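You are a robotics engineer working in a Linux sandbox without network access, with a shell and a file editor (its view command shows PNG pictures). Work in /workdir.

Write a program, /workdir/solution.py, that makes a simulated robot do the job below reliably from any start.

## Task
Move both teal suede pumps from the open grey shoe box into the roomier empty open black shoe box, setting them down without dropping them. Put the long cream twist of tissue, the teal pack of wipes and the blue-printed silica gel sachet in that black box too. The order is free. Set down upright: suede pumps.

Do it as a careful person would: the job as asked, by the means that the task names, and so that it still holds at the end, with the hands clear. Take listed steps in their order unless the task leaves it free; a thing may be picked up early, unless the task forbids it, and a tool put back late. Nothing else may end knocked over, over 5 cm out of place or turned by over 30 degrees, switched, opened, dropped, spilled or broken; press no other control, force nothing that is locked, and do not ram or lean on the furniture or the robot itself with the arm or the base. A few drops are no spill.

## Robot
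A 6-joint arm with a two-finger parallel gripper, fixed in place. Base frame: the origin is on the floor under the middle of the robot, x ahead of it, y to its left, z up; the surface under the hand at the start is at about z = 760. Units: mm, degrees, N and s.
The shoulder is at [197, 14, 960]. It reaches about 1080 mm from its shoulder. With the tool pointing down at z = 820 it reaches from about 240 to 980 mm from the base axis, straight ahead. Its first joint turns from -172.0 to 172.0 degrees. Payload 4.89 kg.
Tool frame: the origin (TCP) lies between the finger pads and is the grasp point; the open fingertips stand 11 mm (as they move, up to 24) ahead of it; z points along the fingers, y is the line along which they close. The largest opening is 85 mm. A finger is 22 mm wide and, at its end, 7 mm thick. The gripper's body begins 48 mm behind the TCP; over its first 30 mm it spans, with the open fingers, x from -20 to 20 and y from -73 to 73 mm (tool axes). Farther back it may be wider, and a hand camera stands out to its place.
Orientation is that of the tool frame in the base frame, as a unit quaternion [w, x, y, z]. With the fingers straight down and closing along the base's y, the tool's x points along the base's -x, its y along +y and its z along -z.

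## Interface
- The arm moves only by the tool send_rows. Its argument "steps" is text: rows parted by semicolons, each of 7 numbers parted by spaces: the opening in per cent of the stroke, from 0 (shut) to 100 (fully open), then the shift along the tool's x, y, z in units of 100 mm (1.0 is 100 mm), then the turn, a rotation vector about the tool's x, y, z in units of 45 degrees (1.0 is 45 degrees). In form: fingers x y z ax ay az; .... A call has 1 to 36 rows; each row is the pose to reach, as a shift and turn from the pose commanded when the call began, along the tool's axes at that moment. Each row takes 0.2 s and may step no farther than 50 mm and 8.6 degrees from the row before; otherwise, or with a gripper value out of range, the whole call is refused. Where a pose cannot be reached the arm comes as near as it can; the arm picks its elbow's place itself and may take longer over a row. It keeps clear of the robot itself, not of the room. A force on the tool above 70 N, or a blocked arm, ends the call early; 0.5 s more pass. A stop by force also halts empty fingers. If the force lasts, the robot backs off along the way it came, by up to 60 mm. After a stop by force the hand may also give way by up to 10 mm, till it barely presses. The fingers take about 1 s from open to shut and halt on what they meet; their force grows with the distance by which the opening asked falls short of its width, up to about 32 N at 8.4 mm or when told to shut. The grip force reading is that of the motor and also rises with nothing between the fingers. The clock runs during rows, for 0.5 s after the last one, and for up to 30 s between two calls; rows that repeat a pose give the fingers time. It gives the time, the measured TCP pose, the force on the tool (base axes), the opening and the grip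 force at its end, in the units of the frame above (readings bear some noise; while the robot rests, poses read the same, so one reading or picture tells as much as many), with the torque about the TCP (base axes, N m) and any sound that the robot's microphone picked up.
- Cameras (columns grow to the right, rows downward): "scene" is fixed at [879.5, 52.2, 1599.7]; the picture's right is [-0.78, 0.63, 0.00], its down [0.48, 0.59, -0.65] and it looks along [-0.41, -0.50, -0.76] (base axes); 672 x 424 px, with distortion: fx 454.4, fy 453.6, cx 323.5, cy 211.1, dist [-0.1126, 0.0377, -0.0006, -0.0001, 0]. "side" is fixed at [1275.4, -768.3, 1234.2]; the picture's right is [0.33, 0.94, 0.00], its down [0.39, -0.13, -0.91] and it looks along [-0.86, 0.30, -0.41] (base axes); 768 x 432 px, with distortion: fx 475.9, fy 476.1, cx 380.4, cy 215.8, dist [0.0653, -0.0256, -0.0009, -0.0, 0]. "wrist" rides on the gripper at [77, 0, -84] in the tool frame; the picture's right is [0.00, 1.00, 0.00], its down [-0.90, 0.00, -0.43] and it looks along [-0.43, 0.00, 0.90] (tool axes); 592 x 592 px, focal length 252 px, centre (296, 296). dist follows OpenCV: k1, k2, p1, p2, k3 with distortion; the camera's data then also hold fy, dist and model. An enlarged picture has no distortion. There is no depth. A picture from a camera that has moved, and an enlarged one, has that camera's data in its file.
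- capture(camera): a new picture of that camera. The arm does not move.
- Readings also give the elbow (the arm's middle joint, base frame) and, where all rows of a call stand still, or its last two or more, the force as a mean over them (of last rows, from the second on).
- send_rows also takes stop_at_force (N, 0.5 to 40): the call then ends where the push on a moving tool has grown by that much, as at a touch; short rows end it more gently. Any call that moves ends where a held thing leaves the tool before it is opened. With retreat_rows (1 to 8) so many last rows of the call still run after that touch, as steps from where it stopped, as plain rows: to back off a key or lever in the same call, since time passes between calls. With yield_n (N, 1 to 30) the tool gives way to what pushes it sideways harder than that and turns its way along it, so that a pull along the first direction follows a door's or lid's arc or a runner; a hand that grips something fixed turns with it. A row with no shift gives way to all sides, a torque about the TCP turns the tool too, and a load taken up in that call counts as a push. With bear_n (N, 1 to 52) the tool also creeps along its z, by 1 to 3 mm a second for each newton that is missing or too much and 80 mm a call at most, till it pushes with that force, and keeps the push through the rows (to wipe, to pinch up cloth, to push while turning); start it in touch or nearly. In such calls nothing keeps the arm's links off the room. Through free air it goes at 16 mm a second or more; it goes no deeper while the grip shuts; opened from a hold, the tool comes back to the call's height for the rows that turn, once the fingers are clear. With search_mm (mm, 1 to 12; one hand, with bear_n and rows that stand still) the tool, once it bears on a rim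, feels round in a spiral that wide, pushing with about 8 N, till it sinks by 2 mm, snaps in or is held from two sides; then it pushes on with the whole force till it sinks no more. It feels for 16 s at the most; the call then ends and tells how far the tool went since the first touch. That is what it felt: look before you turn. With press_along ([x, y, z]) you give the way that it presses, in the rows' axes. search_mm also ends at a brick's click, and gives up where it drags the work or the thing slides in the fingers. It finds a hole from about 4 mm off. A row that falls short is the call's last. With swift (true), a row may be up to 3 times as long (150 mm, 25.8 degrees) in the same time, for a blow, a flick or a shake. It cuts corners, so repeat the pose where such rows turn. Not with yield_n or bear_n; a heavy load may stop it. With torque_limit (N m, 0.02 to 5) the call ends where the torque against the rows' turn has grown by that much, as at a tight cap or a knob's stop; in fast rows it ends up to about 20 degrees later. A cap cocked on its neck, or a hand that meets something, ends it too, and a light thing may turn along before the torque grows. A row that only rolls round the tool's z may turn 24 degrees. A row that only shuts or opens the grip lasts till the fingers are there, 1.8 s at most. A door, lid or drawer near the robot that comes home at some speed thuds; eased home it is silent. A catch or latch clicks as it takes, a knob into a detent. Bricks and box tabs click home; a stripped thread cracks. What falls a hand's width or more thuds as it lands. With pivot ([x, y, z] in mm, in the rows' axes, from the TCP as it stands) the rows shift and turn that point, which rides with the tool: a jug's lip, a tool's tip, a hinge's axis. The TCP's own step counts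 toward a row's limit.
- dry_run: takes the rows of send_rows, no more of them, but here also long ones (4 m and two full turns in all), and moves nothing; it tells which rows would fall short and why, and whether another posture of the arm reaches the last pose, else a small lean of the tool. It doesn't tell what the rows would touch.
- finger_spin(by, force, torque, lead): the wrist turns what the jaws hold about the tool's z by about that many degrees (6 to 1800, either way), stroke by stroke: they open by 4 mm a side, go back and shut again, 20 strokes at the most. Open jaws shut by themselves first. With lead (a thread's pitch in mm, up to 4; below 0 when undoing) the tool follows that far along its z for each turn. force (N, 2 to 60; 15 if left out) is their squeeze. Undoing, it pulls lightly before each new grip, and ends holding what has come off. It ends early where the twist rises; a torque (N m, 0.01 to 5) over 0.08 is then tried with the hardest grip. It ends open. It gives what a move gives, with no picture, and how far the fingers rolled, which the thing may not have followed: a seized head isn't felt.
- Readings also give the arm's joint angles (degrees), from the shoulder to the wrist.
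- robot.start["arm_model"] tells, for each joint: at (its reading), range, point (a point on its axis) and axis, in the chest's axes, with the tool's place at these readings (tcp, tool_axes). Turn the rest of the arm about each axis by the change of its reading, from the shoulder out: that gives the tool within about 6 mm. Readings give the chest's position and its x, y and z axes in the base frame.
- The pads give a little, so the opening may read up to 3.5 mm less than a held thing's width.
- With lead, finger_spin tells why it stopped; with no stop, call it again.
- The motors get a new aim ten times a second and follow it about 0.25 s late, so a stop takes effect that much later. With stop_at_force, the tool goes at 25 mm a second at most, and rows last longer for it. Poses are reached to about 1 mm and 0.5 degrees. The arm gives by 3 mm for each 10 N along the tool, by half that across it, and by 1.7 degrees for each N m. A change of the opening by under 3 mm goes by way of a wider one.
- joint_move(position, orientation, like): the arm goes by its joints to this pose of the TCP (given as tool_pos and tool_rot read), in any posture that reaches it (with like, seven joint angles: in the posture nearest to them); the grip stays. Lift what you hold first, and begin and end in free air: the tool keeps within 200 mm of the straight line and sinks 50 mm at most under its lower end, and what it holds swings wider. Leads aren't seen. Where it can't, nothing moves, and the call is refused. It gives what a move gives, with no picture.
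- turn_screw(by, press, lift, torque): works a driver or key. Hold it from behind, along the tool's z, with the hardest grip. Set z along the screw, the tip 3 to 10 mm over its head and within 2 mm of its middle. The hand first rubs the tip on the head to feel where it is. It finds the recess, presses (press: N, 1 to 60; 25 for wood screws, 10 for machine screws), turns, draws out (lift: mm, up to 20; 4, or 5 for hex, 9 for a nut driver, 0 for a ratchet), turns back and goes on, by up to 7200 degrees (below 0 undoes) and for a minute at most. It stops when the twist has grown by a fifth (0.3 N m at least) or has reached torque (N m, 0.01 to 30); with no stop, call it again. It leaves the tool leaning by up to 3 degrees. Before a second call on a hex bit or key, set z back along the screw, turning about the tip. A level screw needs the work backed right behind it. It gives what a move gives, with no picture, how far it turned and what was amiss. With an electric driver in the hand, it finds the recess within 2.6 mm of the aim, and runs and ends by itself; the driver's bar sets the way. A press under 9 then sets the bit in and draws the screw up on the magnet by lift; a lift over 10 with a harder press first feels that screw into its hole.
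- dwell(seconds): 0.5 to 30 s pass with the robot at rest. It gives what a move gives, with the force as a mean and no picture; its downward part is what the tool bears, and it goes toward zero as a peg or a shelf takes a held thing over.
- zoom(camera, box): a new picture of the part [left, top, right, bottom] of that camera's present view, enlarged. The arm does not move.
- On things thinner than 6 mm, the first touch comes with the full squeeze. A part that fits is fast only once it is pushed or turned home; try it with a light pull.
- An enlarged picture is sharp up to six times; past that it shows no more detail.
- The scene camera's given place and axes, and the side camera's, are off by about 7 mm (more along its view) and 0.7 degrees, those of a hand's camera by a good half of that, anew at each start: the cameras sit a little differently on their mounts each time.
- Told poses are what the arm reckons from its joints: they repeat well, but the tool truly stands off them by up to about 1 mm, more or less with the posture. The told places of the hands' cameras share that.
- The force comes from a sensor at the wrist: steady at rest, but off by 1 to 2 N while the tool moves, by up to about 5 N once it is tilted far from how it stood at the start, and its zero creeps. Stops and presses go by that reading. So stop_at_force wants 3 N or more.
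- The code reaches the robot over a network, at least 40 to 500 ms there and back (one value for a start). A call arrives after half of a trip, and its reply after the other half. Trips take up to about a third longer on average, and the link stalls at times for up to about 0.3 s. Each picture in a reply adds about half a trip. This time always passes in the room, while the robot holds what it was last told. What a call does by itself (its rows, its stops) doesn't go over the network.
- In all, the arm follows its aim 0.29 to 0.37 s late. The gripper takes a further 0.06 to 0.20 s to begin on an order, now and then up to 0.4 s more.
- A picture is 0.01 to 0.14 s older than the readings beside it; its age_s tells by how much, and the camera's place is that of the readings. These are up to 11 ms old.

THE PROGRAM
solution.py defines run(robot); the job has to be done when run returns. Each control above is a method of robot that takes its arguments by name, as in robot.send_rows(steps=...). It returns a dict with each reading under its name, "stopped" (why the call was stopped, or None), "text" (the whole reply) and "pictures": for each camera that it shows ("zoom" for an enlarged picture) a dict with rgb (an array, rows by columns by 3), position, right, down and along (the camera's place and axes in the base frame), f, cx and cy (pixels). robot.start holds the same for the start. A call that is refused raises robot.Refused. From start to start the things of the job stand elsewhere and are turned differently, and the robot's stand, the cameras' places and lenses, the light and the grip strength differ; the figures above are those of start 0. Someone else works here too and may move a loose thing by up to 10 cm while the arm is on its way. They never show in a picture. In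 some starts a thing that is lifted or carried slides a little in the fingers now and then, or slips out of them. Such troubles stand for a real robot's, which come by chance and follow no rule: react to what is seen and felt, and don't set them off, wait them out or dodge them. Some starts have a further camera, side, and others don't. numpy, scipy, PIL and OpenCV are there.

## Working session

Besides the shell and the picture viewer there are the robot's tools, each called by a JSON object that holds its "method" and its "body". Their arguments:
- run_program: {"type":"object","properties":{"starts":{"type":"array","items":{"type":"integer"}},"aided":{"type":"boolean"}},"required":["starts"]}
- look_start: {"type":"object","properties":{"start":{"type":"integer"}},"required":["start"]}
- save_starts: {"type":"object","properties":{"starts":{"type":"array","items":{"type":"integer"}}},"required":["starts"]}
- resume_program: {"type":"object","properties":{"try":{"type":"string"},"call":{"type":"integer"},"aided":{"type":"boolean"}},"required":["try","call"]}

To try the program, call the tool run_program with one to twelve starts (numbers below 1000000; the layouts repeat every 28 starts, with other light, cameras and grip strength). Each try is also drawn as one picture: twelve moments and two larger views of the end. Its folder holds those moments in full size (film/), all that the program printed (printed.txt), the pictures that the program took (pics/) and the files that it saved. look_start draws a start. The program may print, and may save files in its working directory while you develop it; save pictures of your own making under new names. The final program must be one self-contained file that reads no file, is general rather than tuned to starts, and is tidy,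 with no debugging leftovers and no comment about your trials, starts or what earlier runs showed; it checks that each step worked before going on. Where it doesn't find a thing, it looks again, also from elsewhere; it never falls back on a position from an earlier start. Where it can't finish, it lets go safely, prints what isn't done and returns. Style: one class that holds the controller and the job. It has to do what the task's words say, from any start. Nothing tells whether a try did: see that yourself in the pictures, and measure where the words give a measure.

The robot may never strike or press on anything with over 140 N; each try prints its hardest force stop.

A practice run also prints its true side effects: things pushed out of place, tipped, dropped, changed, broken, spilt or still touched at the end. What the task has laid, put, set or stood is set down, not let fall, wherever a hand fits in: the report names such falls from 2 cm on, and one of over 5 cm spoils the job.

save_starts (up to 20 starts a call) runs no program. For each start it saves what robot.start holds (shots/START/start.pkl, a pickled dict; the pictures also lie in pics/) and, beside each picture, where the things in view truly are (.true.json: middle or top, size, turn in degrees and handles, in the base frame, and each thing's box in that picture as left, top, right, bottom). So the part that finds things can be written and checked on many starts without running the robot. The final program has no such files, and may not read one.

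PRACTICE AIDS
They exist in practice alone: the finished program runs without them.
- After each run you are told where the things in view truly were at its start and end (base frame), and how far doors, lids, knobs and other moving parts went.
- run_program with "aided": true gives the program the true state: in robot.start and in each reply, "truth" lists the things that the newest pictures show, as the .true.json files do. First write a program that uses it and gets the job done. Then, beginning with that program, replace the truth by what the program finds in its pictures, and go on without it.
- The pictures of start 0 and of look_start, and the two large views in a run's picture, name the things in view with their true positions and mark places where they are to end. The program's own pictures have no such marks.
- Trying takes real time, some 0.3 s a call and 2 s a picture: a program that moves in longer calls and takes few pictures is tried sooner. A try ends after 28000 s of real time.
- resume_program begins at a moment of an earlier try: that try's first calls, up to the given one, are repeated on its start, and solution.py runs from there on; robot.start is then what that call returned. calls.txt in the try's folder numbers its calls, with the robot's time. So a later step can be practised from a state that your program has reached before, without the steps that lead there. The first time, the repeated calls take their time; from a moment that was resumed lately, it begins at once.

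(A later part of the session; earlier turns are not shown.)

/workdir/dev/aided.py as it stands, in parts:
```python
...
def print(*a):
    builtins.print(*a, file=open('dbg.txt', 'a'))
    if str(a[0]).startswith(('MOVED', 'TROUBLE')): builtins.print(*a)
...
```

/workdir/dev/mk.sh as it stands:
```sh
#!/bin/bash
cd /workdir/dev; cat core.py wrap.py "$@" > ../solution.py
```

```bash
cd /workdir/dev; sed -n 680,1100p core.py
```

```text
            view.pose = view.pose @ self.mount

    def chart(self, views):
        """Find the bay: the unbroken stretch (along x) of bare pink bench and open boxes that lies
        between the stacks and begins at the mat's far edge (y = 0). Returns whether it was seen."""
        frame, half = self.whole_bench()
        bare = np.max([self.lay(view, view.maps['pink'] * view.clear, frame, half, 3) for view in views], axis=0)
        rows, columns = np.nonzero(cv2.morphologyEx(np.uint8(bare > 0.6), cv2.MORPH_OPEN, np.ones((6, 6))))
        points = apply(frame, np.c_[columns * 3 - half, rows * 3 - half, 0 * rows])
        options = []
        for yaw in np.arange(-180, 0, 0.5) if len(rows) > 2000 else ():
            v = apply(turn(Z, -yaw), points)[:, 1]
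            edge = np.percentile(v, 0.3)
            if edge > 400:
                options.append(((v < edge + 9).sum(), turn(Z, yaw) @ shift(0, edge, BENCH)))
        if not options:
            return False
        frame = max(options, key=lambda entry: entry[0])[1]
        u, v, _ = apply(inv(frame), points).T
        corners = apply(inv(frame), self.corners())[:, 0]
        u = np.sort(np.r_[u[v < 150], np.linspace(corners.min(), corners.max(), 50)])
        stretch = next(part for part in np.split(u, np.nonzero(np.diff(u) > 90)[0] + 1) if part[-1] >= corners.max())
        self.bay = SimpleNamespace(frame=frame, low=stretch[0] + 20, high=stretch[-1] - 20)
        return True

    def corners(self):
        return np.vstack([apply(self.at[box], np.array([(x, y, 0) for x in (-0.5, 0.5) for y in (-0.5, 0.5)]) * SIZE[box])
                          for box in BOXES])

    def whole_bench(self):
        return shift(*self.from_polar([660, -41, BENCH, 0, 0, 0])[:3, 3]), 570

    # ---------------------------------------------------------------- recognising

    def spot(self, name, views, near=None):
        """Search near a place, or all over the bench, for a box or a thing; note it and say whether it was found."""
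        frame, half = self.whole_bench() if near is None else (shift(*near[:2, 3], BENCH), 150 + SIZE[name][1] / 2)
        found = []
        guesses = self.scan(name, views, frame @ shift(0, 0, (FLOOR - BENCH) * (name in PUMPS)), half)
        for T in guesses + [near] * (name in BOXES and near is not None):
            score, T = (self.fit_pump if name in PUMPS else self.fit)(name, views, T, True)
            if score > (0.55 if name in PUMPS else 0.47 if name in BOXES else 0.42) and self.plausible(name, T):
                found.append((score, T))
        if not found:
            return False
        T = max(found, key=lambda entry: entry[0])[1]
        if name in BOXES and near is not None and norm((T - near)[:2, 3]) > 10:
            return False    # a box that has moved is only believed after a whole round of looks
        self.note(name, T)
        return True

    def confirm(self, name, views, slack=20):
        """Whether a box or thing is seen within `slack` mm of where it is believed to be."""
        T = self.at[name]
        ends = np.outer((-1, 1), Y) * SIZE[name][1] / 3
        for kind, least in {'sachet': (('light', 0.4), ('blue', 0.25)),
                            'wipes': (('light', 0.4), ('blue', 0.22))}.get(name, (('light', 0.4),)):
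            score, seen = self.fit_pump(name, views, T, False) if name in PUMPS else self.fit(name, views, T, False, kind)
            if score > least and norm(apply(seen, ends) - apply(T, ends), axis=1).max() < slack:
                if name in PUMPS:
                    self.at[name] = seen
                return True
        return False

    def note(self, name, T):
        """Take a new pose; a box keeps its sense of direction and takes along what is in it."""
        if name in BOXES and name in self.at:
            old = self.at[name]
            T = T if T[:3, 1] @ old[:3, 1] > 0 else T @ turn(Z, 180)
            for thing in ORDER:
                if thing in self.at and thing != self.held and self.box_at(self.at[thing]) == name:
                    self.at[thing] = T @ inv(old) @ self.at[thing]
        self.at[name] = T

    def plausible(self, name, T):
        """A box cannot stand in the other box, nor can a thing lie among the clutter or under a wall."""
        box = self.box_at(T)
        if name in BOXES:
            return name == 'black' or box != 'black'
        return self.gap(np.array([[*T[:2, 3], BENCH + 50, 0]]), self.obstacles(skip=ORDER))[0] > 0 and (
            name in PUMPS or not box)

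    @staticmethod
    def lay(view, image, frame, half, step):
        """The image as it falls on a square of the frame's xy plane: rows along y, columns along x."""
        count = int(2 * half / step) + 1
        H = view.K @ (inv(view.pose) @ frame)[:3] @ [[step, 0, -half], [0, step, -half], [0, 0, 0], [0, 0, 1]]
        laid = cv2.warpPerspective(image, H, (count, count), flags=cv2.INTER_LINEAR | cv2.WARP_INVERSE_MAP)
        laid[np.add.outer(H[2, 1] * np.arange(count), H[2, 0] * np.arange(count)) + H[2, 2] < 20] = 0
        return laid

    def fuse(self, views, kind, frame, half, step):
        """Mean of one kind of map over the views, from -1 to 1. Edges are complex: twice their direction."""
        total = count = 0
        for view in views:
            laid = self.lay(view, view.maps[kind], frame, half, step)
            seen = cv2.erode(self.lay(view, view.clear, frame, half, step), np.ones((3, 3))).astype(np.float32)
            if kind == 'edge':
                slope = (cv2.Sobel(laid, -1, 1, 0) + 1j * cv2.Sobel(laid, -1, 0, 1)) / (8 * step)
                laid = (slope ** 2).sum(2) / ((abs(slope) ** 2).sum(2) + 0.0005)
            else:
                laid = 2 * laid - 1
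            total, count = total + laid * seen, count + seen
        return ndimage.gaussian_filter(total / np.maximum(count, 1 + (len(views) > 3)), 1.5 / step + 0.3), count > 0

    @staticmethod
    def pattern(name, kind='light'):
        """What a thing looks like from above: parts of (kind of map, height, points, +1 or -1)."""
        a, b, c = np.array(SIZE[name]) / 2
        if name in PUMPS:
            vamp = np.vstack([VAMP[2:7].mean(1), VAMP[2:7, 1], [(0, 108, 0)]]) * (PUMPS[name], 1, 1)
            insole = np.array([(x, y, 0) for x in (-8, 8) for y in range(-90, 20, 15)])
            return [('teal', 22, vamp, 1), ('teal', 60, COUNTER[2:9].reshape(-1, 3), 1), ('teal', 30, insole, -1)]
        if name in BOXES:
            run = np.linspace(-0.94, 0.94, 48)
            return ([('edge', 2 * c, np.outer(run, b * Y) + side * (a - 2) * X, 1) for side in (-1, 1)]
                    + [('edge', 2 * c, np.outer(run, a * X) + side * (b - 2) * Y, -1) for side in (-1, 1)])
        P = np.array([(x, y, 0) for x in np.arange(-48.75, 50, 2.5) for y in np.arange(-98.75, 100, 2.5)])
        x, y, power = P[:, 0], P[:, 1], 12 if name == 'sachet' else 3
        inset = 4 if (name, kind) == ('sachet', 'blue') else 0
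        inside = lambda grown: (abs(x) / (a + grown - inset)) ** power + (abs(y) / (b + grown - inset)) ** power < 1
        ring, flank = inside(9) & ~inside(1), abs(x) / a > abs(y) / b
        return ([(kind, c, P[inside(-1) & (x * i > 0) & (y * j > 0)], 1) for i in (-1, 1) for j in (-1, 1)]
                + [(kind, c, P[ring & part], -1) for s in (-1, 1) for part in (flank & (x * s > 0), ~flank & (y * s > 0))])

    def scan(self, name, views, frame, half, step=3, count=4):
        """The few places and turns at which a thing's pattern fits best."""
        parts, size = self.pattern(name), int(2 * half / step) + 1
        maps = {key: self.fuse(views, key[0], frame @ shift(0, 0, key[1]), half, step)[0] for key in {p[:2] for p in parts}}
        kernels = []
        for _, _, points, sign in parts:
            cells = np.round(points[:, 1::-1] / step).astype(int)
            kernels.append(np.zeros(2 * abs(cells).max(0) + 1, np.float32))
            np.add.at(kernels[-1], tuple((cells + abs(cells).max(0)).T), sign / len(points))
        span = 360 if name in PUMPS else 90 if name == 'sachet' else 180
        peaks = []
        for yaw in np.arange(0, span, 1.5 if name in BOXES else 5 if SIZE[name][1] > 100 else 10):
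            M = cv2.getRotationMatrix2D((half / step, half / step), yaw, 1)
            phase = np.exp(-2j * np.radians(yaw)) if name in BOXES else 1
            turned = {key: cv2.warpAffine(np.float32((m * phase).real), M, (size, size)) for key, m in maps.items()}
            scores = np.array([cv2.filter2D(turned[part[:2]], -1, kernel, borderType=cv2.BORDER_CONSTANT)
                               for part, kernel in zip(parts, kernels)])
            scores = scores.mean(0) + scores.min(0)
            for _ in range(count):
                _, score, _, (i, j) = cv2.minMaxLoc(scores)
                peaks.append((score, frame @ turn(Z, yaw) @ shift(i * step - half, j * step - half, 0)))
                cv2.circle(scores, (i, j), 40 // step, -2, -1)
        best = []
        for _, T in sorted(peaks, key=lambda entry: -entry[0]):
            if all(norm(T[:2, 3] - U[:2, 3]) > 40 or name in PUMPS and T[:3, 1] @ U[:3, 1] < 0 for U in best):
                best.append(T)
            if len(best) == count:
                break
        return best

    @staticmethod
    def climb(score, T, free, about=np.eye(4)):
        """The nearby pose with the best score; `free` picks from shifts along and turns about x, y, z of `about`."""
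        def moved(values):
            p = np.zeros(6)
            p[list(free)] = values
            return T @ about @ shift(*p[:3]) @ turn(p[3:] * (1, 2, 1), 0.5) @ inv(about)

        values = np.zeros(len(free))
        for size in (5, 2):
            simplex = values + np.vstack([np.zeros(len(free)), size * np.eye(len(free))])
            values = minimize(lambda v: -score(moved(v)), values, method='Nelder-Mead',
                              options={'initial_simplex': simplex, 'xatol': 0.2, 'fatol': np.inf}).x
        return moved(values)

    def fit(self, name, views, T, strict, kind='light'):
        """Settle a box's or small thing's pattern near T. A strict score needs every part of it to agree."""
        parts = self.pattern(name, kind)
        half, step = (SIZE[name][1] / 2 + 55, 2) if name in BOXES else (SIZE[name][1] / 2 + 30, 1)
        frame = T @ shift(0, 0, parts[0][1])
        field, seen = self.fuse(views, parts[0][0], frame, half, step)
        read = lambda image, D, P: ndimage.map_coordinates(image, (apply(D, P)[:, 1::-1].T + half) / step, order=1)
        shown = [(P[read(np.float32(seen), np.eye(4), P) > 0.99], sign, len(P)) for _, _, P, sign in parts]
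        shown = [(P, sign) for P, sign, whole in shown if len(P) > 0.2 * whole]
        if len(shown) < (len(parts) if strict else 1):
            return 0, T

        def values(D):
            phase = np.exp(-2j * np.radians(yaw_of(D))) if name in BOXES else 1
            return [sign * (read(field, D, P) * phase).real for P, sign in shown]

        D = self.climb(lambda D: np.concatenate(values(D)).sum(), np.eye(4), (0, 1, 5))
        means = np.array([v.mean() for v in values(D)])
        if not strict:
            signs = np.array([sign for _, sign in shown])
            groups = [means[signs == sign].mean() for sign in set(signs)]
            return min(groups) if name in BOXES else sum(groups) / 2, T @ D
        inside = np.vstack([P * 0.8 if name in BOXES else P for _, _, P, sign in parts if sign > 0 or name in BOXES])
        share = read(self.fuse(views, 'lining' if name in BOXES else 'blue', frame, half, step)[0], D, inside).mean() / 2 + 0.5
        if name in BOXES and share < 0.45 or name == 'tissue' and share > 0.3 or name == 'wipes' and share < 0.15:
            return 0, T
        return (means.mean() + means.min()) / 2, T @ D

    def overlap(self, name, views, T):
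        """For a pump's vamp and counter drawn at T: the teal area that they cover and their own area (mm2)."""
        areas = np.zeros((2, 2))
        for k, view in itertools.product((0, 1), views):
            points = apply(inv(view.pose) @ T, (VAMP, COUNTER)[k] * (PUMPS[name], 1, 1)) @ view.K.T
            pixels, scale = points[..., :2] / np.maximum(points[..., 2:], 20), view.K[0, 0] / max(60, points[4, 1, 2])
            limit = np.array(view.clear.shape[::-1])
            low = np.clip(pixels.min((0, 1)).astype(int) - 6, 0, limit - 2)
            high = np.clip(pixels.max((0, 1)).astype(int) + 6, low + 2, limit)
            fine = np.round(np.clip((pixels - low) * 2 + 0.5, -4000, 4000) * 16).astype(np.int32)
            drawn = np.zeros((high - low)[::-1] * 2, np.uint8)
            for a, b in zip(fine, fine[1:]):
                cv2.fillPoly(drawn, [np.array([a[0], a[1], b[1], b[0]])], 255, shift=4)
            cv2.polylines(drawn, [fine[:, 1].copy()], False, 255, max(1, round(7 * scale) - 1), shift=4)
            part = np.s_[low[1]:high[1], low[0]:high[0]]
            mask = view.past_fingers if name == self.held else view.clear
            drawn = cv2.resize(drawn, None, fx=0.5, fy=0.5, interpolation=cv2.INTER_AREA) * mask[part] / (255 * scale ** 2)
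            areas[k] += (drawn * view.maps['teal'][part]).sum(), drawn.sum()
        return areas / len(views)

    def fit_pump(self, name, views, T, strict, free=(0, 1, 5), about=shift(0, 0, 35)):
        """Settle a pump near T and score its teal share. A strict score is that of its worse part,
        or 0 if the other pump of the pair fits better."""
        fits = {}
        for side in PUMPS if strict else [name]:
            gain = lambda U: self.overlap(side, views, U) @ (1, -0.45) @ (1, 1.5)
            pose = self.climb(gain, T, free, about)
            fits[side] = gain(pose), pose
        T = fits[name][1]
        teal, area = self.overlap(name, views, T).T
        shares = teal / np.maximum(area, 200)
        return (shares.min() * (max(fits, key=lambda side: fits[side][0]) == name) if strict else shares.mean()), T

    def texture(self, view):
        """Teal and fine detail, which stay the same on a held pump while light and background change."""
        green = view.maps['edge'][..., 1]
        detail = np.tanh(4 * (cv2.GaussianBlur(green, (0, 0), 1.5) - cv2.GaussianBlur(green, (0, 0), 5)))
        return cv2.GaussianBlur(np.dstack([view.maps['teal'], detail, np.float32(view.past_fingers)]), (0, 0), 1.5)

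    def memorise(self, view):
        """Keep the look of a pump that has just been gripped, as points on it with their texture."""
        camera = inv(view.pose) @ self.pose() @ self.hold
        skin = np.vstack([ndimage.zoom(part, (8, 6, 1), order=1).reshape(-1, 3) for part in (VAMP, COUNTER, INSOLE)])
        skin = apply(camera, skin * (PUMPS[self.held], 1, 1))
        skin = skin[skin[:, 2] > 20]
        rows, columns = 3 * np.array(np.nonzero(view.past_fingers[::3, ::3]))
        rays = np.c_[columns, rows, np.ones(len(rows))] @ inv(view.K).T
        off, nearest = cKDTree(skin / skin[:, 2:]).query(rays)
        points = rays * skin[nearest, 2:]
        on = off * points[:, 2] < 4
        self.memory = apply(inv(camera), points[on]), self.texture(view)[rows, columns][on, :2]

    def feel_hold(self, view):
        """Follow a pump that has slid or turned between the pads. Returns whether it has."""
        (points, wanted), texture = self.memory, self.texture(view)
        camera = inv(view.pose) @ self.pose()

        def likeness(hold):
            pixels = apply(camera @ hold, points) @ view.K.T
            pixels = np.float32(pixels[None, :, :2] / np.maximum(pixels[:, 2:], 20))
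            seen = cv2.remap(texture, pixels, None, cv2.INTER_LINEAR)[0]
            weight = seen[:, 2:] + 1e-6
            a, b = (v - (v * weight).sum(0) / weight.sum() for v in (wanted, seen[:, :2]))
            match = (a * b * weight).sum(0) / np.sqrt((a * a * weight).sum(0) * (b * b * weight).sum(0) + 1e-6)
            return match.mean() * weight.mean() ** 0.25

        pads = inv(self.hold) @ turn(Z, 90)
        guesses = [shift(x, 0, z) @ turn(Y, pitch) @ self.hold
                   for x in range(-12, 13, 4) for z in range(0, 19, 6) for pitch in range(-32, 33, 4)]
        guesses = [self.hold] + sorted(guesses, key=likeness)[-3:]
        hold = max((self.climb(likeness, guess, (1, 2, 3), pads) for guess in guesses), key=likeness)
        self.dbg = likeness(self.hold), likeness(hold), hold @ inv(self.hold)
        toe = apply(inv(self.hold) @ hold, 120 * Y) - 120 * Y
        if likeness(hold) < max(0.45, likeness(self.hold) + 0.1) or abs(toe[1]) < 7 and abs(toe[2]) < 20:
            return False
        self.hold = hold
        return True


def run(robot):
    Packer(robot).run()
```

```bash
cd /workdir/dev; ./mk.sh; python -c "
for s in (75,81,65,67,2000,3001,4002,5003): print(s, s%28)"; cat fake.py; cat summ2.py
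```

```text
75 19
81 25
65 9
67 11
2000 12
3001 5
4002 26
5003 19
"""Kinematic dry runs of the planner with true places; reports true clearance to the stacks."""
import sys, common, core, io, contextlib
from core import *
np.set_printoptions(precision=0,suppress=True)
N={'left suede pump':'left','right suede pump':'right','tissue twist':'tissue','sealed wipes pack':'wipes','silica gel sachet':'sachet','leather pump box':'black'}
class Refused(Exception): pass
class Fake(Packer):
    def setup(s,layout,rng):
        tr=common.truth(layout); o=np.array(tr['left suede pump']['centre'][:2])-(572,-668); s.true={}
        for k,n in N.items():
            t=tr[k]; s.true[n]=flat(*t['centre'][:2],762 if n in PUMPS else 760,t['yaw']+(90 if n in('tissue','wipes') else 0))@shift(-5.5*PUMPS.get(n,0),0,0)
        s.true['grey']=flat(557+o[0],-693+o[1],760,49)
        s.stacks=[(flat(x+o[0],y+o[1],760,-135),(a,b,h-760)) for x,y,a,b,h in((315,-879,100,148,1119),(923,-281,96,146,940),(1063,-140,96,146,1030),(813,-694,20,20,886))]
        s.frame=flat(0,0,760,-135); A=apply(inv(s.frame),[b[0][:3,3] for b in s.stacks[:2]]); s.frame=s.frame@shift(0,A[:,1].mean()-145+39,0)
        s.ends=A[1,0]+95,A[0,0]-95; s.worst=np.full(2,999.); s.notes=[]; s.wh=['','']
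        if rng is not None:
            for n in ('black','sachet','tissue','wipes'):
                if n=='black' and rng.random()<0.5: continue
                for _ in range(200):
                    d=rng.uniform(-100,100,2); T=shift(*d,0)@s.true[n]@turn(Z,rng.uniform(-15,15))
                    a,b,_=np.array(SIZE[n])/2; pts=apply(T,[(x,y,20) for x in np.linspace(-a,a,12) for y in np.linspace(-b,b,16)])
                    others=s.stacks+[(U,np.array(SIZE[m])*(.5,.5,2)) for m,U in s.true.items() if m!=n]
                    v=apply(inv(s.frame),pts)[:,1]
                    if norm(d)<100 and s.gap(np.c_[pts,0*v],others).min()>8 and v.min()>-290 and v.max()<(300 if n=='black' else 0): s.true[n]=T; break
    def send(s,poses,**o):
        stop=o.get('stop_at_force') and norm(poses[-1][:3,3]-poses[0][:3,3])/len(poses)<1.6 and len(poses)>5 and poses[-1][2,3]<poses[0][2,3]-5
        if stop: poses=poses[:min(10,len(poses)*2//3)]
        w=GRIPPED[s.name] if s.opening==0 else s.opening
        for T in poses:
            if not s.reachable(T,0): s.notes.append('unreachable')
            sp=np.vstack([s.hand(w),s.load()]); sp[:,:3]=apply(T,sp[:,:3])
            g=np.array([s.gap(sp,s.stacks).min(),s.gap(s.arm(T).spheres,s.stacks).min()])
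            for k in (0,1):
                if g[k]<s.worst[k]: s.worst[k]=g[k]; s.wh[k]=s.name
        T=poses[-1]; s.reading=dict(tool_pos=T[:3,3],tool_rot=np.roll(Rotation.from_matrix(T[:3,:3]).as_quat(),1),grip_width=w,stopped=None)
        return bool(stop)
    name='sachet'
    def pack(s,n): s.name=n; return super().pack(n)
    def look(s): return None
    def view(s,*a): return None
    def calibrate(s,v): pass
    def memorise(s,v): pass
    def feel_hold(s,v): return False
    def chart(s,v):
        u=apply(inv(s.frame),s.corners())[:,0]; s.bay=SimpleNamespace(frame=s.frame,low=s.ends[0]+10,high=s.ends[1]); return True
    def spot(s,n,views,near=None):
        if n not in s.at or n not in BOXES: s.at[n]=s.true[n]
        return True
    def confirm(s,n,views,slack=20): return True
    def release(s,place): s.true[s.held]=place; super().release(place)
    def drag(s,n): s.notes.append('drag '+n); super().drag(n); s.true[n]=s.at[n]
    def lower(s,t,depth=0): s.line(t,5); return 0
    def let_go(s): s.notes.append('LETGO '+s.name+' '+str(sys.exc_info()[1])); super().let_go()
    def choose_grasp(s,n):
        g=super().choose_grasp(n)
        if g and n in PUMPS: s.notes.append('%s%+d%s%d'%(n[0],np.sign(g.pose[0,3]),'f' if g.pose[1,0]<0 else 't',round(tilt_of(g.pose@DOWN))))
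        return g
if __name__=='__main__':
  for layout in range(28):
    for seed in eval(sys.argv[1]):
        P=Fake(SimpleNamespace(start=common.start(layout),Refused=Refused)); P.setup(layout,None if seed is None else np.random.default_rng([seed,layout]))
        f=io.StringIO()
        with contextlib.redirect_stdout(f): P.run()
        bad=not f.getvalue().startswith('Done')
        if seed is None or bad or P.worst.min()<8 or any('LETGO' in n or 'unreach' in n for n in P.notes):
            print(layout,seed,P.worst,*P.wh,'|',*dict.fromkeys(P.notes),f.getvalue().replace('\n',' ') if bad else '',flush=True)
import sys,glob,re,numpy as np
for d in sorted(glob.glob('/workdir/runs/%s_*'%sys.argv[1])):
    t=open(d+'/dbg.txt').read(); out=[]
    for n in ('sachet','tissue','wipes'):
        P=[(float(a),float(b)) for s,a,b in re.findall(r'fit %s \[\d\] <[^>]*> (?:strict=)?True +=> \((0\.[5-9]\d) <(-?\d+) (-?\d+)'%n,t)]
        out.append('%s %.0f'%(n[0],np.ptp(P,axis=0).max() if P else -1))
    print(d[14:].ljust(16),*out,'| early',*re.findall(r'lower <[^>]*> .*=> (\S+)',t),'| w',*re.findall(r'w ([\d.]+) .*\n +lower',t), '| snd' if re.search(r"\['",t) else '')
```

{"method": "run_program", "body": {"starts": [75,81,65,67,2000,3001,4002,5003]}}

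```text
start 75: the program ran to its end; ended at 277 s after 103 calls; force stops 0; side effects: none; picture: runs/015_start75/film.png
truly, at the start (base frame, mm): left suede pump middle [501.0, -668.0, 803.0], turned 52.0 degrees; black shoe box top [706.0, -436.0, 762.0], turned -133.0 degrees; right suede pump middle [471.0, -718.0, 803.0], turned -128.0 degrees; tissue twist middle [233.0, -401.0, 777.0], turned -49.0 degrees; leather pump box middle [706.0, -436.0, 809.0], turned -133.0 degrees; sealed wipes pack middle [378.0, -231.0, 773.0], turned 68.0 degrees; silica gel sachet middle [496.0, -69.0, 762.0], turned -6.0 degrees; shoe box lid middle [249.0, -874.0, 1088.0], turned -135.0 degrees; packed size 39 shoe box middle [249.0, -874.0, 1073.0], turned -135.0 degrees; shoe box lid middle [241.0, -880.0, 998.0], turned -135.0 degrees; shoe box middle [240.0, -880.0, 983.0], turned -135.0 degrees; shoe box lid middle [239.0, -884.0, 909.0], turned -135.0 degrees; shoe box middle [239.0, -884.0, 893.0], turned -135.0 degrees; shoe box middle [485.0, -694.0, 809.0], turned -131.0 degrees
truly, at the end (base frame, mm): left suede pump middle [729.0, -411.0, 803.0], turned 48.0 degrees; black shoe box top [706.0, -434.0, 762.0], turned -133.0 degrees; right suede pump middle [679.0, -462.0, 803.0], turned -134.0 degrees; tissue twist middle [751.0, -431.0, 809.0], turned -52.0 degrees; leather pump box middle [706.0, -434.0, 809.0], turned -133.0 degrees; sealed wipes pack middle [689.0, -454.0, 801.0], turned 51.0 degrees; silica gel sachet middle [650.0, -427.0, 764.0], turned 137.0 degrees; bottle cap middle [742.0, -694.0, 877.0], turned -135.0 degrees; shoe box lid middle [853.0, -282.0, 909.0], turned -136.0 degrees; small bottle middle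 [742.0, -694.0, 821.0], turned -135.0 degrees; shoe box middle [852.0, -282.0, 893.0], turned -135.0 degrees; polishing rag middle [643.0, -681.0, 764.0], its own corners [[566.0, -642.0, 766.0], [604.0, -603.0, 766.0], [710.0, -720.0, 784.0], [677.0, -753.0, 772.0]], 34% lying open; pen middle [811.0, -609.0, 764.0], turned -137.0 degrees; tape roll middle [742.0, -694.0, 782.0], turned -135.0 degrees; shoe box lid middle [852.0, -279.0, 819.0], turned -136.0 degrees; shoe box middle [485.0, -694.0, 809.0], turned -131.0 degrees
Done: all five things lie in the black box and the pumps stand upright.

start 81: the program ran to its end; ended at 320 s after 109 calls; force stops 0; side effects: none; picture: runs/015_start81/film.png
truly, at the start (base frame, mm): left suede pump middle [536.0, -633.0, 803.0], turned 52.0 degrees; black shoe box top [722.0, -401.0, 762.0], turned 51.0 degrees; right suede pump middle [506.0, -682.0, 803.0], turned -128.0 degrees; tissue twist middle [323.0, -338.0, 777.0], turned 89.0 degrees; leather pump box middle [722.0, -401.0, 809.0], turned 51.0 degrees; sealed wipes pack middle [476.0, -103.0, 773.0], turned 74.0 degrees; silica gel sachet middle [531.0, -237.0, 762.0], turned 8.0 degrees
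truly, at the end (base frame, mm): left suede pump middle [744.0, -373.0, 803.0], turned 51.0 degrees; black shoe box top [722.0, -399.0, 762.0], turned 51.0 degrees; right suede pump middle [696.0, -431.0, 803.0], turned -131.0 degrees; tissue twist middle [766.0, -392.0, 809.0], turned 132.0 degrees; leather pump box middle [722.0, -399.0, 809.0], turned 51.0 degrees; sealed wipes pack middle [706.0, -421.0, 801.0], turned -127.0 degrees; silica gel sachet middle [665.0, -395.0, 764.0], turned 141.0 degrees; shoe box lid middle [888.0, -247.0, 909.0], turned -136.0 degrees; shoe box middle [888.0, -247.0, 893.0], turned -135.0 degrees; shoe box lid middle [887.0, -244.0, 819.0], turned -136.0 degrees; shoe box middle [887.0, -244.0, 804.0], turned -136.0 degrees; shoe box lid middle [1027.0, -105.0, 998.0], turned -135.0 degrees; empty size 38 shoe box middle [1027.0, -105.0, 983.0], turned -135.0 degrees; touch-up crayon middle [997.0, -451.0, 815.0], turned -147.0 degrees; bottle cap middle [778.0, -659.0, 877.0], turned -135.0 degrees; shoe box lid middle [1029.0, -105.0, 909.0], turned -136.0 degrees
Done: all five things lie in the black box and the pumps stand upright.

start 65: the program ran to its end; ended at 285 s after 103 calls; force stops 0; side effects: none; picture: runs/015_start65/film.png
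truly, at the start (base frame, mm): left suede pump middle [501.0, -668.0, 803.0], turned 52.0 degrees; black shoe box top [661.0, -451.0, 762.0], turned -116.0 degrees; right suede pump middle [471.0, -718.0, 803.0], turned -128.0 degrees; tissue twist middle [255.0, -581.0, 777.0], turned -132.0 degrees; leather pump box middle [661.0, -451.0, 809.0], turned -116.0 degrees; sealed wipes pack middle [320.0, -261.0, 773.0], turned 28.0 degrees; silica gel sachet middle [493.0, -158.0, 762.0], turned 132.0 degrees; shoe box lid middle [853.0, -282.0, 909.0], turned -136.0 degrees
truly, at the end (base frame, mm): left suede pump middle [677.0, -418.0, 803.0], turned 64.0 degrees; black shoe box top [660.0, -449.0, 762.0], turned -116.0 degrees; right suede pump middle [643.0, -483.0, 803.0], turned -115.0 degrees; tissue twist middle [703.0, -435.0, 809.0], turned -35.0 degrees; leather pump box middle [660.0, -449.0, 809.0], turned -116.0 degrees; sealed wipes pack middle [649.0, -474.0, 801.0], turned 68.0 degrees; silica gel sachet middle [605.0, -459.0, 764.0], turned -116.0 degrees; bottle cap middle [743.0, -694.0, 877.0], turned -135.0 degrees; small bottle middle [743.0, -694.0, 821.0], turned -135.0 degrees; polishing rag middle [643.0, -681.0, 764.0], its own corners [[566.0, -642.0, 766.0], [604.0, -603.0, 766.0], [710.0, -720.0, 784.0], [677.0, -752.0, 772.0]], 34% lying open; tape roll middle [743.0, -694.0, 782.0], turned -135.0 degrees; shoe box middle [485.0, -694.0, 809.0], turned -131.0 degrees; pen middle [812.0, -609.0, 764.0], turned -137.0 degrees; shoe box lid middle [853.0, -282.0, 909.0], turned -136.0 degrees; shoe box middle [852.0, -282.0, 893.0], turned -135.0 degrees; hang tag middle [907.0, -550.0, 789.0], turned -178.0 degrees
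Done: all five things lie in the black box and the pumps stand upright.

start 67: the program ran to its end; ended at 287 s after 103 calls; force stops 0; side effects: none; picture: runs/015_start67/film.png
truly, at the start (base frame, mm): left suede pump middle [536.0, -633.0, 803.0], turned 52.0 degrees; black shoe box top [742.0, -389.0, 762.0], turned -137.0 degrees; right suede pump middle [506.0, -682.0, 803.0], turned -128.0 degrees; tissue twist middle [323.0, -466.0, 777.0], turned -171.0 degrees; leather pump box middle [742.0, -389.0, 809.0], turned -137.0 degrees; sealed wipes pack middle [537.0, -55.0, 773.0], turned 175.0 degrees; silica gel sachet middle [443.0, -384.0, 762.0], turned 25.0 degrees; shoe box lid middle [888.0, -247.0, 909.0], turned -136.0 degrees; shoe box middle [888.0, -247.0, 893.0], turned -135.0 degrees
truly, at the end (base frame, mm): left suede pump middle [772.0, -364.0, 803.0], turned 40.0 degrees; black shoe box top [742.0, -388.0, 762.0], turned -137.0 degrees; right suede pump middle [715.0, -413.0, 803.0], turned -136.0 degrees; tissue twist middle [788.0, -389.0, 809.0], turned -55.0 degrees; leather pump box middle [742.0, -388.0, 809.0], turned -137.0 degrees; sealed wipes pack middle [722.0, -408.0, 801.0], turned -138.0 degrees; silica gel sachet middle [680.0, -384.0, 764.0], turned 132.0 degrees; bottle cap middle [778.0, -659.0, 877.0], turned -135.0 degrees; shoe box lid middle [888.0, -247.0, 909.0], turned -136.0 degrees; shoe box middle [888.0, -247.0, 893.0], turned -135.0 degrees; small bottle middle [778.0, -659.0, 821.0], turned -135.0 degrees; polishing rag middle [678.0, -645.0, 764.0], its own corners [[601.0, -606.0, 766.0], [639.0, -568.0, 766.0], [746.0, -684.0, 784.0], [712.0, -717.0, 772.0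]], 34% lying open; pen middle [847.0, -573.0, 764.0], turned -137.0 degrees; shoe box lid middle [887.0, -244.0, 819.0], turned -136.0 degrees; tape roll middle [778.0, -659.0, 782.0], turned -135.0 degrees; shoe box middle [521.0, -659.0, 809.0], turned -131.0 degrees
Done: all five things lie in the black box and the pumps stand upright.

start 2000: the program ran to its end; ended at 294 s after 103 calls; force stops 0; side effects: none; picture: runs/015_start2000/film.png
truly, at the start (base frame, mm): left suede pump middle [607.0, -703.0, 803.0], turned 52.0 degrees; black shoe box top [813.0, -460.0, 762.0], turned -137.0 degrees; right suede pump middle [577.0, -753.0, 803.0], turned -128.0 degrees; tissue twist middle [528.0, -408.0, 777.0], turned 138.0 degrees; leather pump box middle [813.0, -460.0, 809.0], turned -137.0 degrees; sealed wipes pack middle [533.0, -240.0, 773.0], turned -19.0 degrees; silica gel sachet middle [715.0, -91.0, 762.0], turned -32.0 degrees; shoe box lid middle [959.0, -317.0, 909.0], turned -136.0 degrees; shoe box middle [958.0, -317.0, 893.0], turned -135.0 degrees
truly, at the end (base frame, mm): left suede pump middle [843.0, -434.0, 803.0], turned 39.0 degrees; black shoe box top [812.0, -459.0, 762.0], turned -137.0 degrees; right suede pump middle [784.0, -486.0, 803.0], turned -138.0 degrees; tissue twist middle [859.0, -462.0, 810.0], turned 125.0 degrees; leather pump box middle [812.0, -459.0, 809.0], turned -137.0 degrees; sealed wipes pack middle [794.0, -478.0, 801.0], turned 46.0 degrees; silica gel sachet middle [750.0, -455.0, 764.0], turned 43.0 degrees; bottle cap middle [849.0, -730.0, 877.0], turned -135.0 degrees; shoe box lid middle [959.0, -317.0, 909.0], turned -136.0 degrees; shoe box middle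 [958.0, -317.0, 893.0], turned -135.0 degrees; small bottle middle [849.0, -730.0, 821.0], turned -135.0 degrees; polishing rag middle [749.0, -716.0, 764.0], its own corners [[672.0, -677.0, 766.0], [710.0, -638.0, 766.0], [816.0, -755.0, 784.0], [783.0, -788.0, 772.0]], 34% lying open; shoe box lid middle [958.0, -314.0, 819.0], turned -136.0 degrees; pen middle [918.0, -644.0, 764.0], turned -137.0 degrees; tape roll middle [849.0, -730.0, 782.0], turned -135.0 degrees; shoe box middle [593.0, -729.0, 809.0], turned -131.0 degrees
Done: all five things lie in the black box and the pumps stand upright.

start 3001: the program ran to its end; ended at 324 s after 112 calls; force stops 0; side effects: none; picture: runs/015_start3001/film.png
truly, at the start (base frame, mm): left suede pump middle [607.0, -633.0, 803.0], turned 52.0 degrees; black shoe box top [813.0, -389.0, 762.0], turned -137.0 degrees; right suede pump middle [577.0, -682.0, 803.0], turned -128.0 degrees; tissue twist middle [475.0, -258.0, 777.0], turned -142.0 degrees; leather pump box middle [813.0, -389.0, 809.0], turned -137.0 degrees; sealed wipes pack middle [592.0, -93.0, 773.0], turned 128.0 degrees; silica gel sachet middle [631.0, -297.0, 762.0], turned -85.0 degrees; shoe box lid middle [356.0, -839.0, 1088.0], turned -135.0 degrees; packed size 39 shoe box middle [355.0, -839.0, 1073.0], turned -135.0 degrees
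truly, at the end (base frame, mm): left suede pump middle [841.0, -364.0, 803.0], turned 42.0 degrees; black shoe box top [812.0, -388.0, 762.0], turned -137.0 degrees; right suede pump middle [783.0, -416.0, 803.0], turned -139.0 degrees; tissue twist middle [858.0, -386.0, 809.0], turned -55.0 degrees; leather pump box middle [812.0, -388.0, 809.0], turned -137.0 degrees; sealed wipes pack middle [794.0, -406.0, 801.0], turned -138.0 degrees; silica gel sachet middle [751.0, -383.0, 764.0], turned 42.0 degrees; bottle cap middle [849.0, -659.0, 877.0], turned -135.0 degrees; shoe box lid middle [959.0, -247.0, 909.0], turned -136.0 degrees; shoe box middle [958.0, -247.0, 893.0], turned -135.0 degrees; small bottle middle [849.0, -659.0, 821.0], turned -135.0 degrees; polishing rag middle [749.0, -645.0, 764.0], its own corners [[672.0, -606.0, 766.0], [710.0, -568.0, 766.0], [816.0, -684.0, 784.0], [783.0, -717.0, 772.0]], 34% lying open; pen middle [918.0, -573.0, 764.0], turned -137.0 degrees; shoe box lid middle [958.0, -244.0, 819.0], turned -136.0 degrees; tape roll middle [849.0, -659.0, 782.0], turned -135.0 degrees; hang tag middle [1013.0, -515.0, 789.0], turned -178.0 degrees
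Done: all five things lie in the black box and the pumps stand upright.

start 4002: the program ran to its end; ended at 273 s after 103 calls; force stops 0; side effects: none; picture: runs/015_start4002/film.png
truly, at the start (base frame, mm): left suede pump middle [607.0, -703.0, 803.0], turned 52.0 degrees; black shoe box top [813.0, -460.0, 762.0], turned -137.0 degrees; right suede pump middle [577.0, -753.0, 803.0], turned -128.0 degrees; tissue twist middle [277.0, -598.0, 777.0], turned 54.0 degrees; leather pump box middle [813.0, -460.0, 809.0], turned -137.0 degrees; sealed wipes pack middle [511.0, -355.0, 773.0], turned 161.0 degrees; silica gel sachet middle [451.0, -237.0, 762.0], turned -64.0 degrees; shoe box lid middle [356.0, -909.0, 1088.0], turned -135.0 degrees; packed size 39 shoe box middle [355.0, -910.0, 1073.0], turned -135.0 degrees
truly, at the end (base frame, mm): left suede pump middle [844.0, -434.0, 803.0], turned 40.0 degrees; black shoe box top [812.0, -460.0, 762.0], turned -137.0 degrees; right suede pump middle [784.0, -487.0, 803.0], turned -138.0 degrees; tissue twist middle [860.0, -462.0, 810.0], turned 124.0 degrees; leather pump box middle [812.0, -460.0, 809.0], turned -137.0 degrees; sealed wipes pack middle [794.0, -479.0, 801.0], turned -138.0 degrees; silica gel sachet middle [750.0, -455.0, 764.0], turned 42.0 degrees; bottle cap middle [849.0, -730.0, 877.0], turned -135.0 degrees; shoe box lid middle [959.0, -317.0, 909.0], turned -136.0 degrees; shoe box middle [958.0, -317.0, 893.0], turned -135.0 degrees; small bottle middle [849.0, -730.0, 821.0], turned -135.0 degrees; polishing rag middle [749.0, -716.0, 764.0], its own corners [[672.0, -677.0, 766.0], [710.0, -638.0, 766.0], [816.0, -755.0, 784.0], [783.0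, -788.0, 772.0]], 34% lying open; shoe box lid middle [958.0, -314.0, 819.0], turned -136.0 degrees; pen middle [918.0, -644.0, 764.0], turned -137.0 degrees; tape roll middle [849.0, -730.0, 782.0], turned -135.0 degrees; shoe box middle [594.0, -727.0, 809.0], turned -132.0 degrees
Done: all five things lie in the black box and the pumps stand upright.

start 5003: the program ran to its end; ended at 276 s after 105 calls; force stops 0; side effects: none; picture: runs/015_start5003/film.png
truly, at the start (base frame, mm): left suede pump middle [501.0, -668.0, 803.0], turned 52.0 degrees; black shoe box top [706.0, -436.0, 762.0], turned -133.0 degrees; right suede pump middle [471.0, -718.0, 803.0], turned -128.0 degrees; tissue twist middle [234.0, -401.0, 777.0], turned -49.0 degrees; leather pump box middle [706.0, -436.0, 809.0], turned -133.0 degrees; sealed wipes pack middle [378.0, -231.0, 773.0], turned 68.0 degrees; silica gel sachet middle [496.0, -69.0, 762.0], turned -5.0 degrees; shoe box lid middle [853.0, -282.0, 909.0], turned -136.0 degrees; shoe box lid middle [992.0, -141.0, 998.0], turned -135.0 degrees
truly, at the end (base frame, mm): left suede pump middle [734.0, -408.0, 803.0], turned 45.0 degrees; black shoe box top [707.0, -436.0, 762.0], turned -133.0 degrees; right suede pump middle [677.0, -460.0, 803.0], turned -134.0 degrees; tissue twist middle [754.0, -432.0, 810.0], turned -50.0 degrees; leather pump box middle [707.0, -436.0, 809.0], turned -133.0 degrees; sealed wipes pack middle [690.0, -455.0, 801.0], turned 50.0 degrees; silica gel sachet middle [651.0, -429.0, 764.0], turned 137.0 degrees; bottle cap middle [743.0, -694.0, 877.0], turned -135.0 degrees; shoe box lid middle [853.0, -282.0, 909.0], turned -136.0 degrees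; small bottle middle [743.0, -694.0, 821.0], turned -135.0 degrees; shoe box middle [852.0, -282.0, 893.0], turned -135.0 degrees; polishing rag middle [643.0, -681.0, 764.0], its own corners [[566.0, -642.0, 766.0], [604.0, -603.0, 766.0], [710.0, -720.0, 784.0], [677.0, -752.0, 772.0]], 34% lying open; pen middle [812.0, -609.0, 764.0], turned -137.0 degrees; tape roll middle [743.0, -694.0, 782.0], turned -135.0 degrees; shoe box lid middle [852.0, -279.0, 819.0], turned -136.0 degrees; shoe box middle [487.0, -693.0, 809.0], turned -132.0 degrees
T HOLD right 0.50 0.63 x-3.2 z+12.3 p-11.4 True
Done: all five things lie in the black box and the pumps stand upright.
```

View /workdir/runs/015_start5003/film.png

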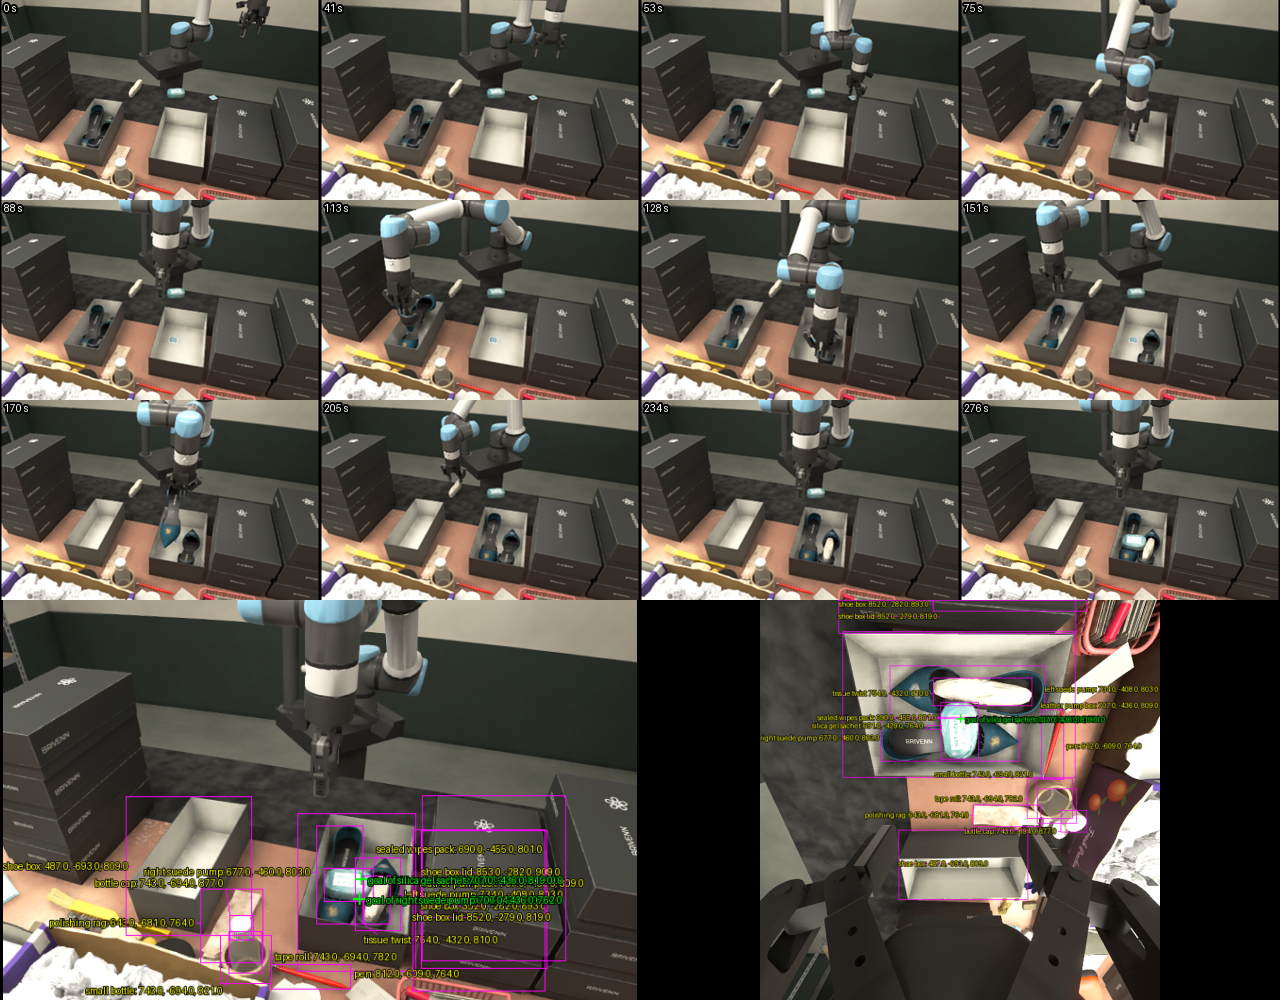

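```bash
cd /workdir/dev; python summ2.py 015; grep -n -A70 "^pack right" ../runs/015_start5003/dbg.txt | cut -c1-220 | head -90
```

```text
015_start2000    s 0 t 0 w 2 | early 0.37 0.28 0.93 5.35 -0.37 | w 36.0 7.2 6.7 31.7 65.3 
015_start3001    s 52 t 1 w 2 | early 0.07 1.12 0.63 4.12 0.03 | w 36.0 6.4 6.8 31.2 65.2 
015_start4002    s 0 t 3 w 1 | early -0.33 0.18 0.53 5.45 -0.07 | w 35.9 7.3 6.8 31.7 65.3 
015_start5003    s 0 t 3 w 2 | early 0.47 2.00 -11.73 4.52 -2.37 | w 33.9 6.7 6.7 31.4 65.3 
015_start65      s 0 t 3 w 4 | early -0.23 0.90 0.63 4.15 -0.97 | w 36.0 6.5 6.8 31.6 65.3 
015_start67      s 1 t 2 w 4 | early 0.07 0.40 0.83 3.52 -1.17 | w 34.0 6.8 6.4 30.8 65.2 
015_start75      s 1 t 0 w 2 | early 0.67 1.10 0.63 3.75 -0.97 | w 33.9 6.3 6.9 31.5 65.1 
015_start81      s 0 t 2 w 5 | early -0.23 0.90 -0.07 4.85 30.53 4.63 | w 33.9 6.3 6.6 31.5 65.1 64.8 
134:pack right 
135-  find right 
136-    . 142.6 <435 -752 1046 y49 t0> -> <434 -752 1046 y49 t0> F [0.0, -0.7, -0.3] w 84.8  
137-    LOOK 16
138-    fit grey [1] <489 -693 760 y48 t0> True  => (0.68 <488 -692 760 y48 t0>)
139-    fit grey [1] <414 -737 760 y30 t0> True  => (0 <414 -737 760 y30 t0>)
140-    fit grey [1] <525 -661 760 y39 t0> True  => (0.20 <520 -660 760 y43 t0>)
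141-    fit grey [1] <450 -655 760 y46 t0> True  => (0.18 <451 -658 760 y48 t0>)
142-    fit grey [1] <485 -693 760 y49 t0> True  => (0.65 <488 -692 760 y48 t0>)
143-    spot grey [1] near=<485 -693 760 y49 t0> => True
144-    fit_pump right [1] <471 -722 762 y-130 t0> True  => (0.76 <470 -720 762 y-129 t0>)
145-    fit_pump right [1] <547 -866 762 y-165 t0> True  => (0.00 <542 -861 762 y-167 t0>)
146-    fit_pump right [1] <534 -804 762 y15 t0> True  => (0.00 <535 -801 762 y13 t0>)
147-    fit_pump right [1] <576 -712 762 y140 t0> True  => (0.00 <582 -708 762 y134 t0>)
148-    spot right [1] near=<488 -692 760 y48 t0> => True
149-  pick right 
150-    choose_grasp right  => G<-26 -86 68 y-90 t0> o26 c3.0
151-    . 149.0 <419 -646 970 y141 t0> -> <419 -646 970 y141 t0> F [-0.1, 0.0, 0.2] w 84.8  
152-    . 150.7 <419 -646 970 y141 t0> -> <419 -646 970 y141 t0> F [0.6, 0.2, -0.3] w 25.6  
153-    . 155.3 <419 -646 875 y141 t0> -> <419 -646 875 y141 t0> F [0.1, 0.0, -0.2] w 25.6  
154-    LOOK 17
155-    fit_pump right [1] <470 -720 762 y-129 t0> False  => (0.59 <473 -721 762 y-129 t0>)
156-    confirm right [1] slack=11 => True
157-    . 158.1 <419 -646 830 y141 t0> -> <419 -645 831 y141 t0> F [-0.2, 0.0, 0.4] w 25.6  
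158-    . 159.6 <419 -645 831 y141 t0> -> <419 -646 831 y141 t0> F [0.4, -0.3, 0.5] w 6.7  
159-    LOOK 18
160-    . 163.0 <419 -646 970 y141 t0> -> <418 -646 971 y141 t0> F [-0.3, 0.3, -2.5] w 6.7  
161-  place right 
162-    LOOK 19
163-    feel_hold ns  => False
164-HOLD right 0.55 0.64 x+1.9 z-2.2 p+0.2
165-    . 167.8 <631 -390 970 y137 t0> -> <632 -391 972 y137 t1> F [-0.2, 0.3, -2.3] w 6.7  
166-    LOOK 20
167-    fit black [1] <707 -435 760 y47 t0> False light  => (0.90 <706 -432 760 y47 t0>)
168-    confirm black [1] slack=9 => True
169-    feel_hold ns  => True
170-HOLD right 0.50 0.63 x-3.2 z+12.3 p-11.4
171-    . 169.8 <631 -389 983 y137 t11> -> <630 -389 984 y137 t11> F [-0.3, 0.0, -2.0] w 6.7  
172-    LOOK 21
173-    fit black [1] <707 -435 760 y47 t0> False light  => (0.88 <708 -433 760 y47 t0>)
174-    confirm black [1] slack=9 => True
175-    feel_hold ns  => False
176-HOLD right 0.58 0.58 x+0.2 z-0.0 p-0.6
177-    . 176.1 <631 -389 859 y137 t11> -> <630 -389 860 y137 t11> F [-1.4, 1.5, 1.6] w 6.7  
178-    . 181.2 <631 -389 828 y137 t11> -> <631 -388 831 y138 t11> F [0.5, 0.3, 1.6] w 6.7 stopped in row 22: the force on the tool changed by as much as was asked; the commanded po 
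179-    lower <631 -389 843 y137 t11> 0.00  => -11.73
180-    . 182.6 <631 -388 831 y138 t11> -> <631 -389 831 y138 t12> F [0.3, 0.1, 0.5] w 22.7  
181-    . 185.0 <631 -389 927 y138 t12> -> <630 -389 928 y138 t12> F [-0.1, 0.2, 0.1] w 22.7  
182-  find right 
183-    . 189.0 <654 -491 1046 y47 t0> -> <654 -491 1046 y47 t0> F [0.6, 0.2, -0.3] w 85.1  
184-    LOOK 22
185-    fit black [1] <707 -435 760 y48 t0> True  => (0.70 <707 -435 760 y47 t0>)
186-    fit black [1] <640 -509 760 y48 t0> True  => (0.38 <640 -510 760 y48 t0>)
187-    fit black [1] <688 -476 760 y38 t0> True  => (0.25 <688 -472 760 y37 t0>)
188-    fit black [1] <571 -555 760 y48 t0> True  => (0.31 <570 -556 760 y48 t0>)
189-    fit black [1] <707 -435 760 y47 t0> True  => (0.70 <707 -435 760 y47 t0>)
190-    spot black [1] near=<707 -435 760 y47 t0> => True
191-    fit_pump right [1] <678 -467 762 y-133 t0> False  => (0.83 <673 -464 762 y-134 t0>)
192-    confirm right [1]  => True
193-pack tissue 
194-  find tissue 
195-    . 194.1 <173 -452 1046 y40 t0> -> <173 -454 1046 y40 t0> F [0.5, 0.4, -0.5] w 85.1  
196-    LOOK 23
197-    fit tissue [1] <234 -399 760 y40 t0> True  => (0.85 <234 -401 760 y42 t0>)
198-    fit tissue [1] <43 -302 760 y150 t0> True  => (-0.21 <38 -301 760 y145 t0>)
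199-    fit tissue [1] <44 -252 760 y75 t0> True  => (-0.03 <19 -251 760 y89 t0>)
200-    fit tissue [1] <263 -430 760 y35 t0> True  => (0.43 <237 -404 760 y42 t0>)
201-    spot tissue [1] near=<231 -403 760 y40 t0> => True
202-  pick tissue 
203-    choose_grasp tissue  => G<-0 -4 31 y90 t10> o52 c2.0
204-    . 198.8 <237 -404 933 y132 t10> -> <237 -404 933 y132 t10> F [0.1, 0.3, 0.5] w 85.1  
```

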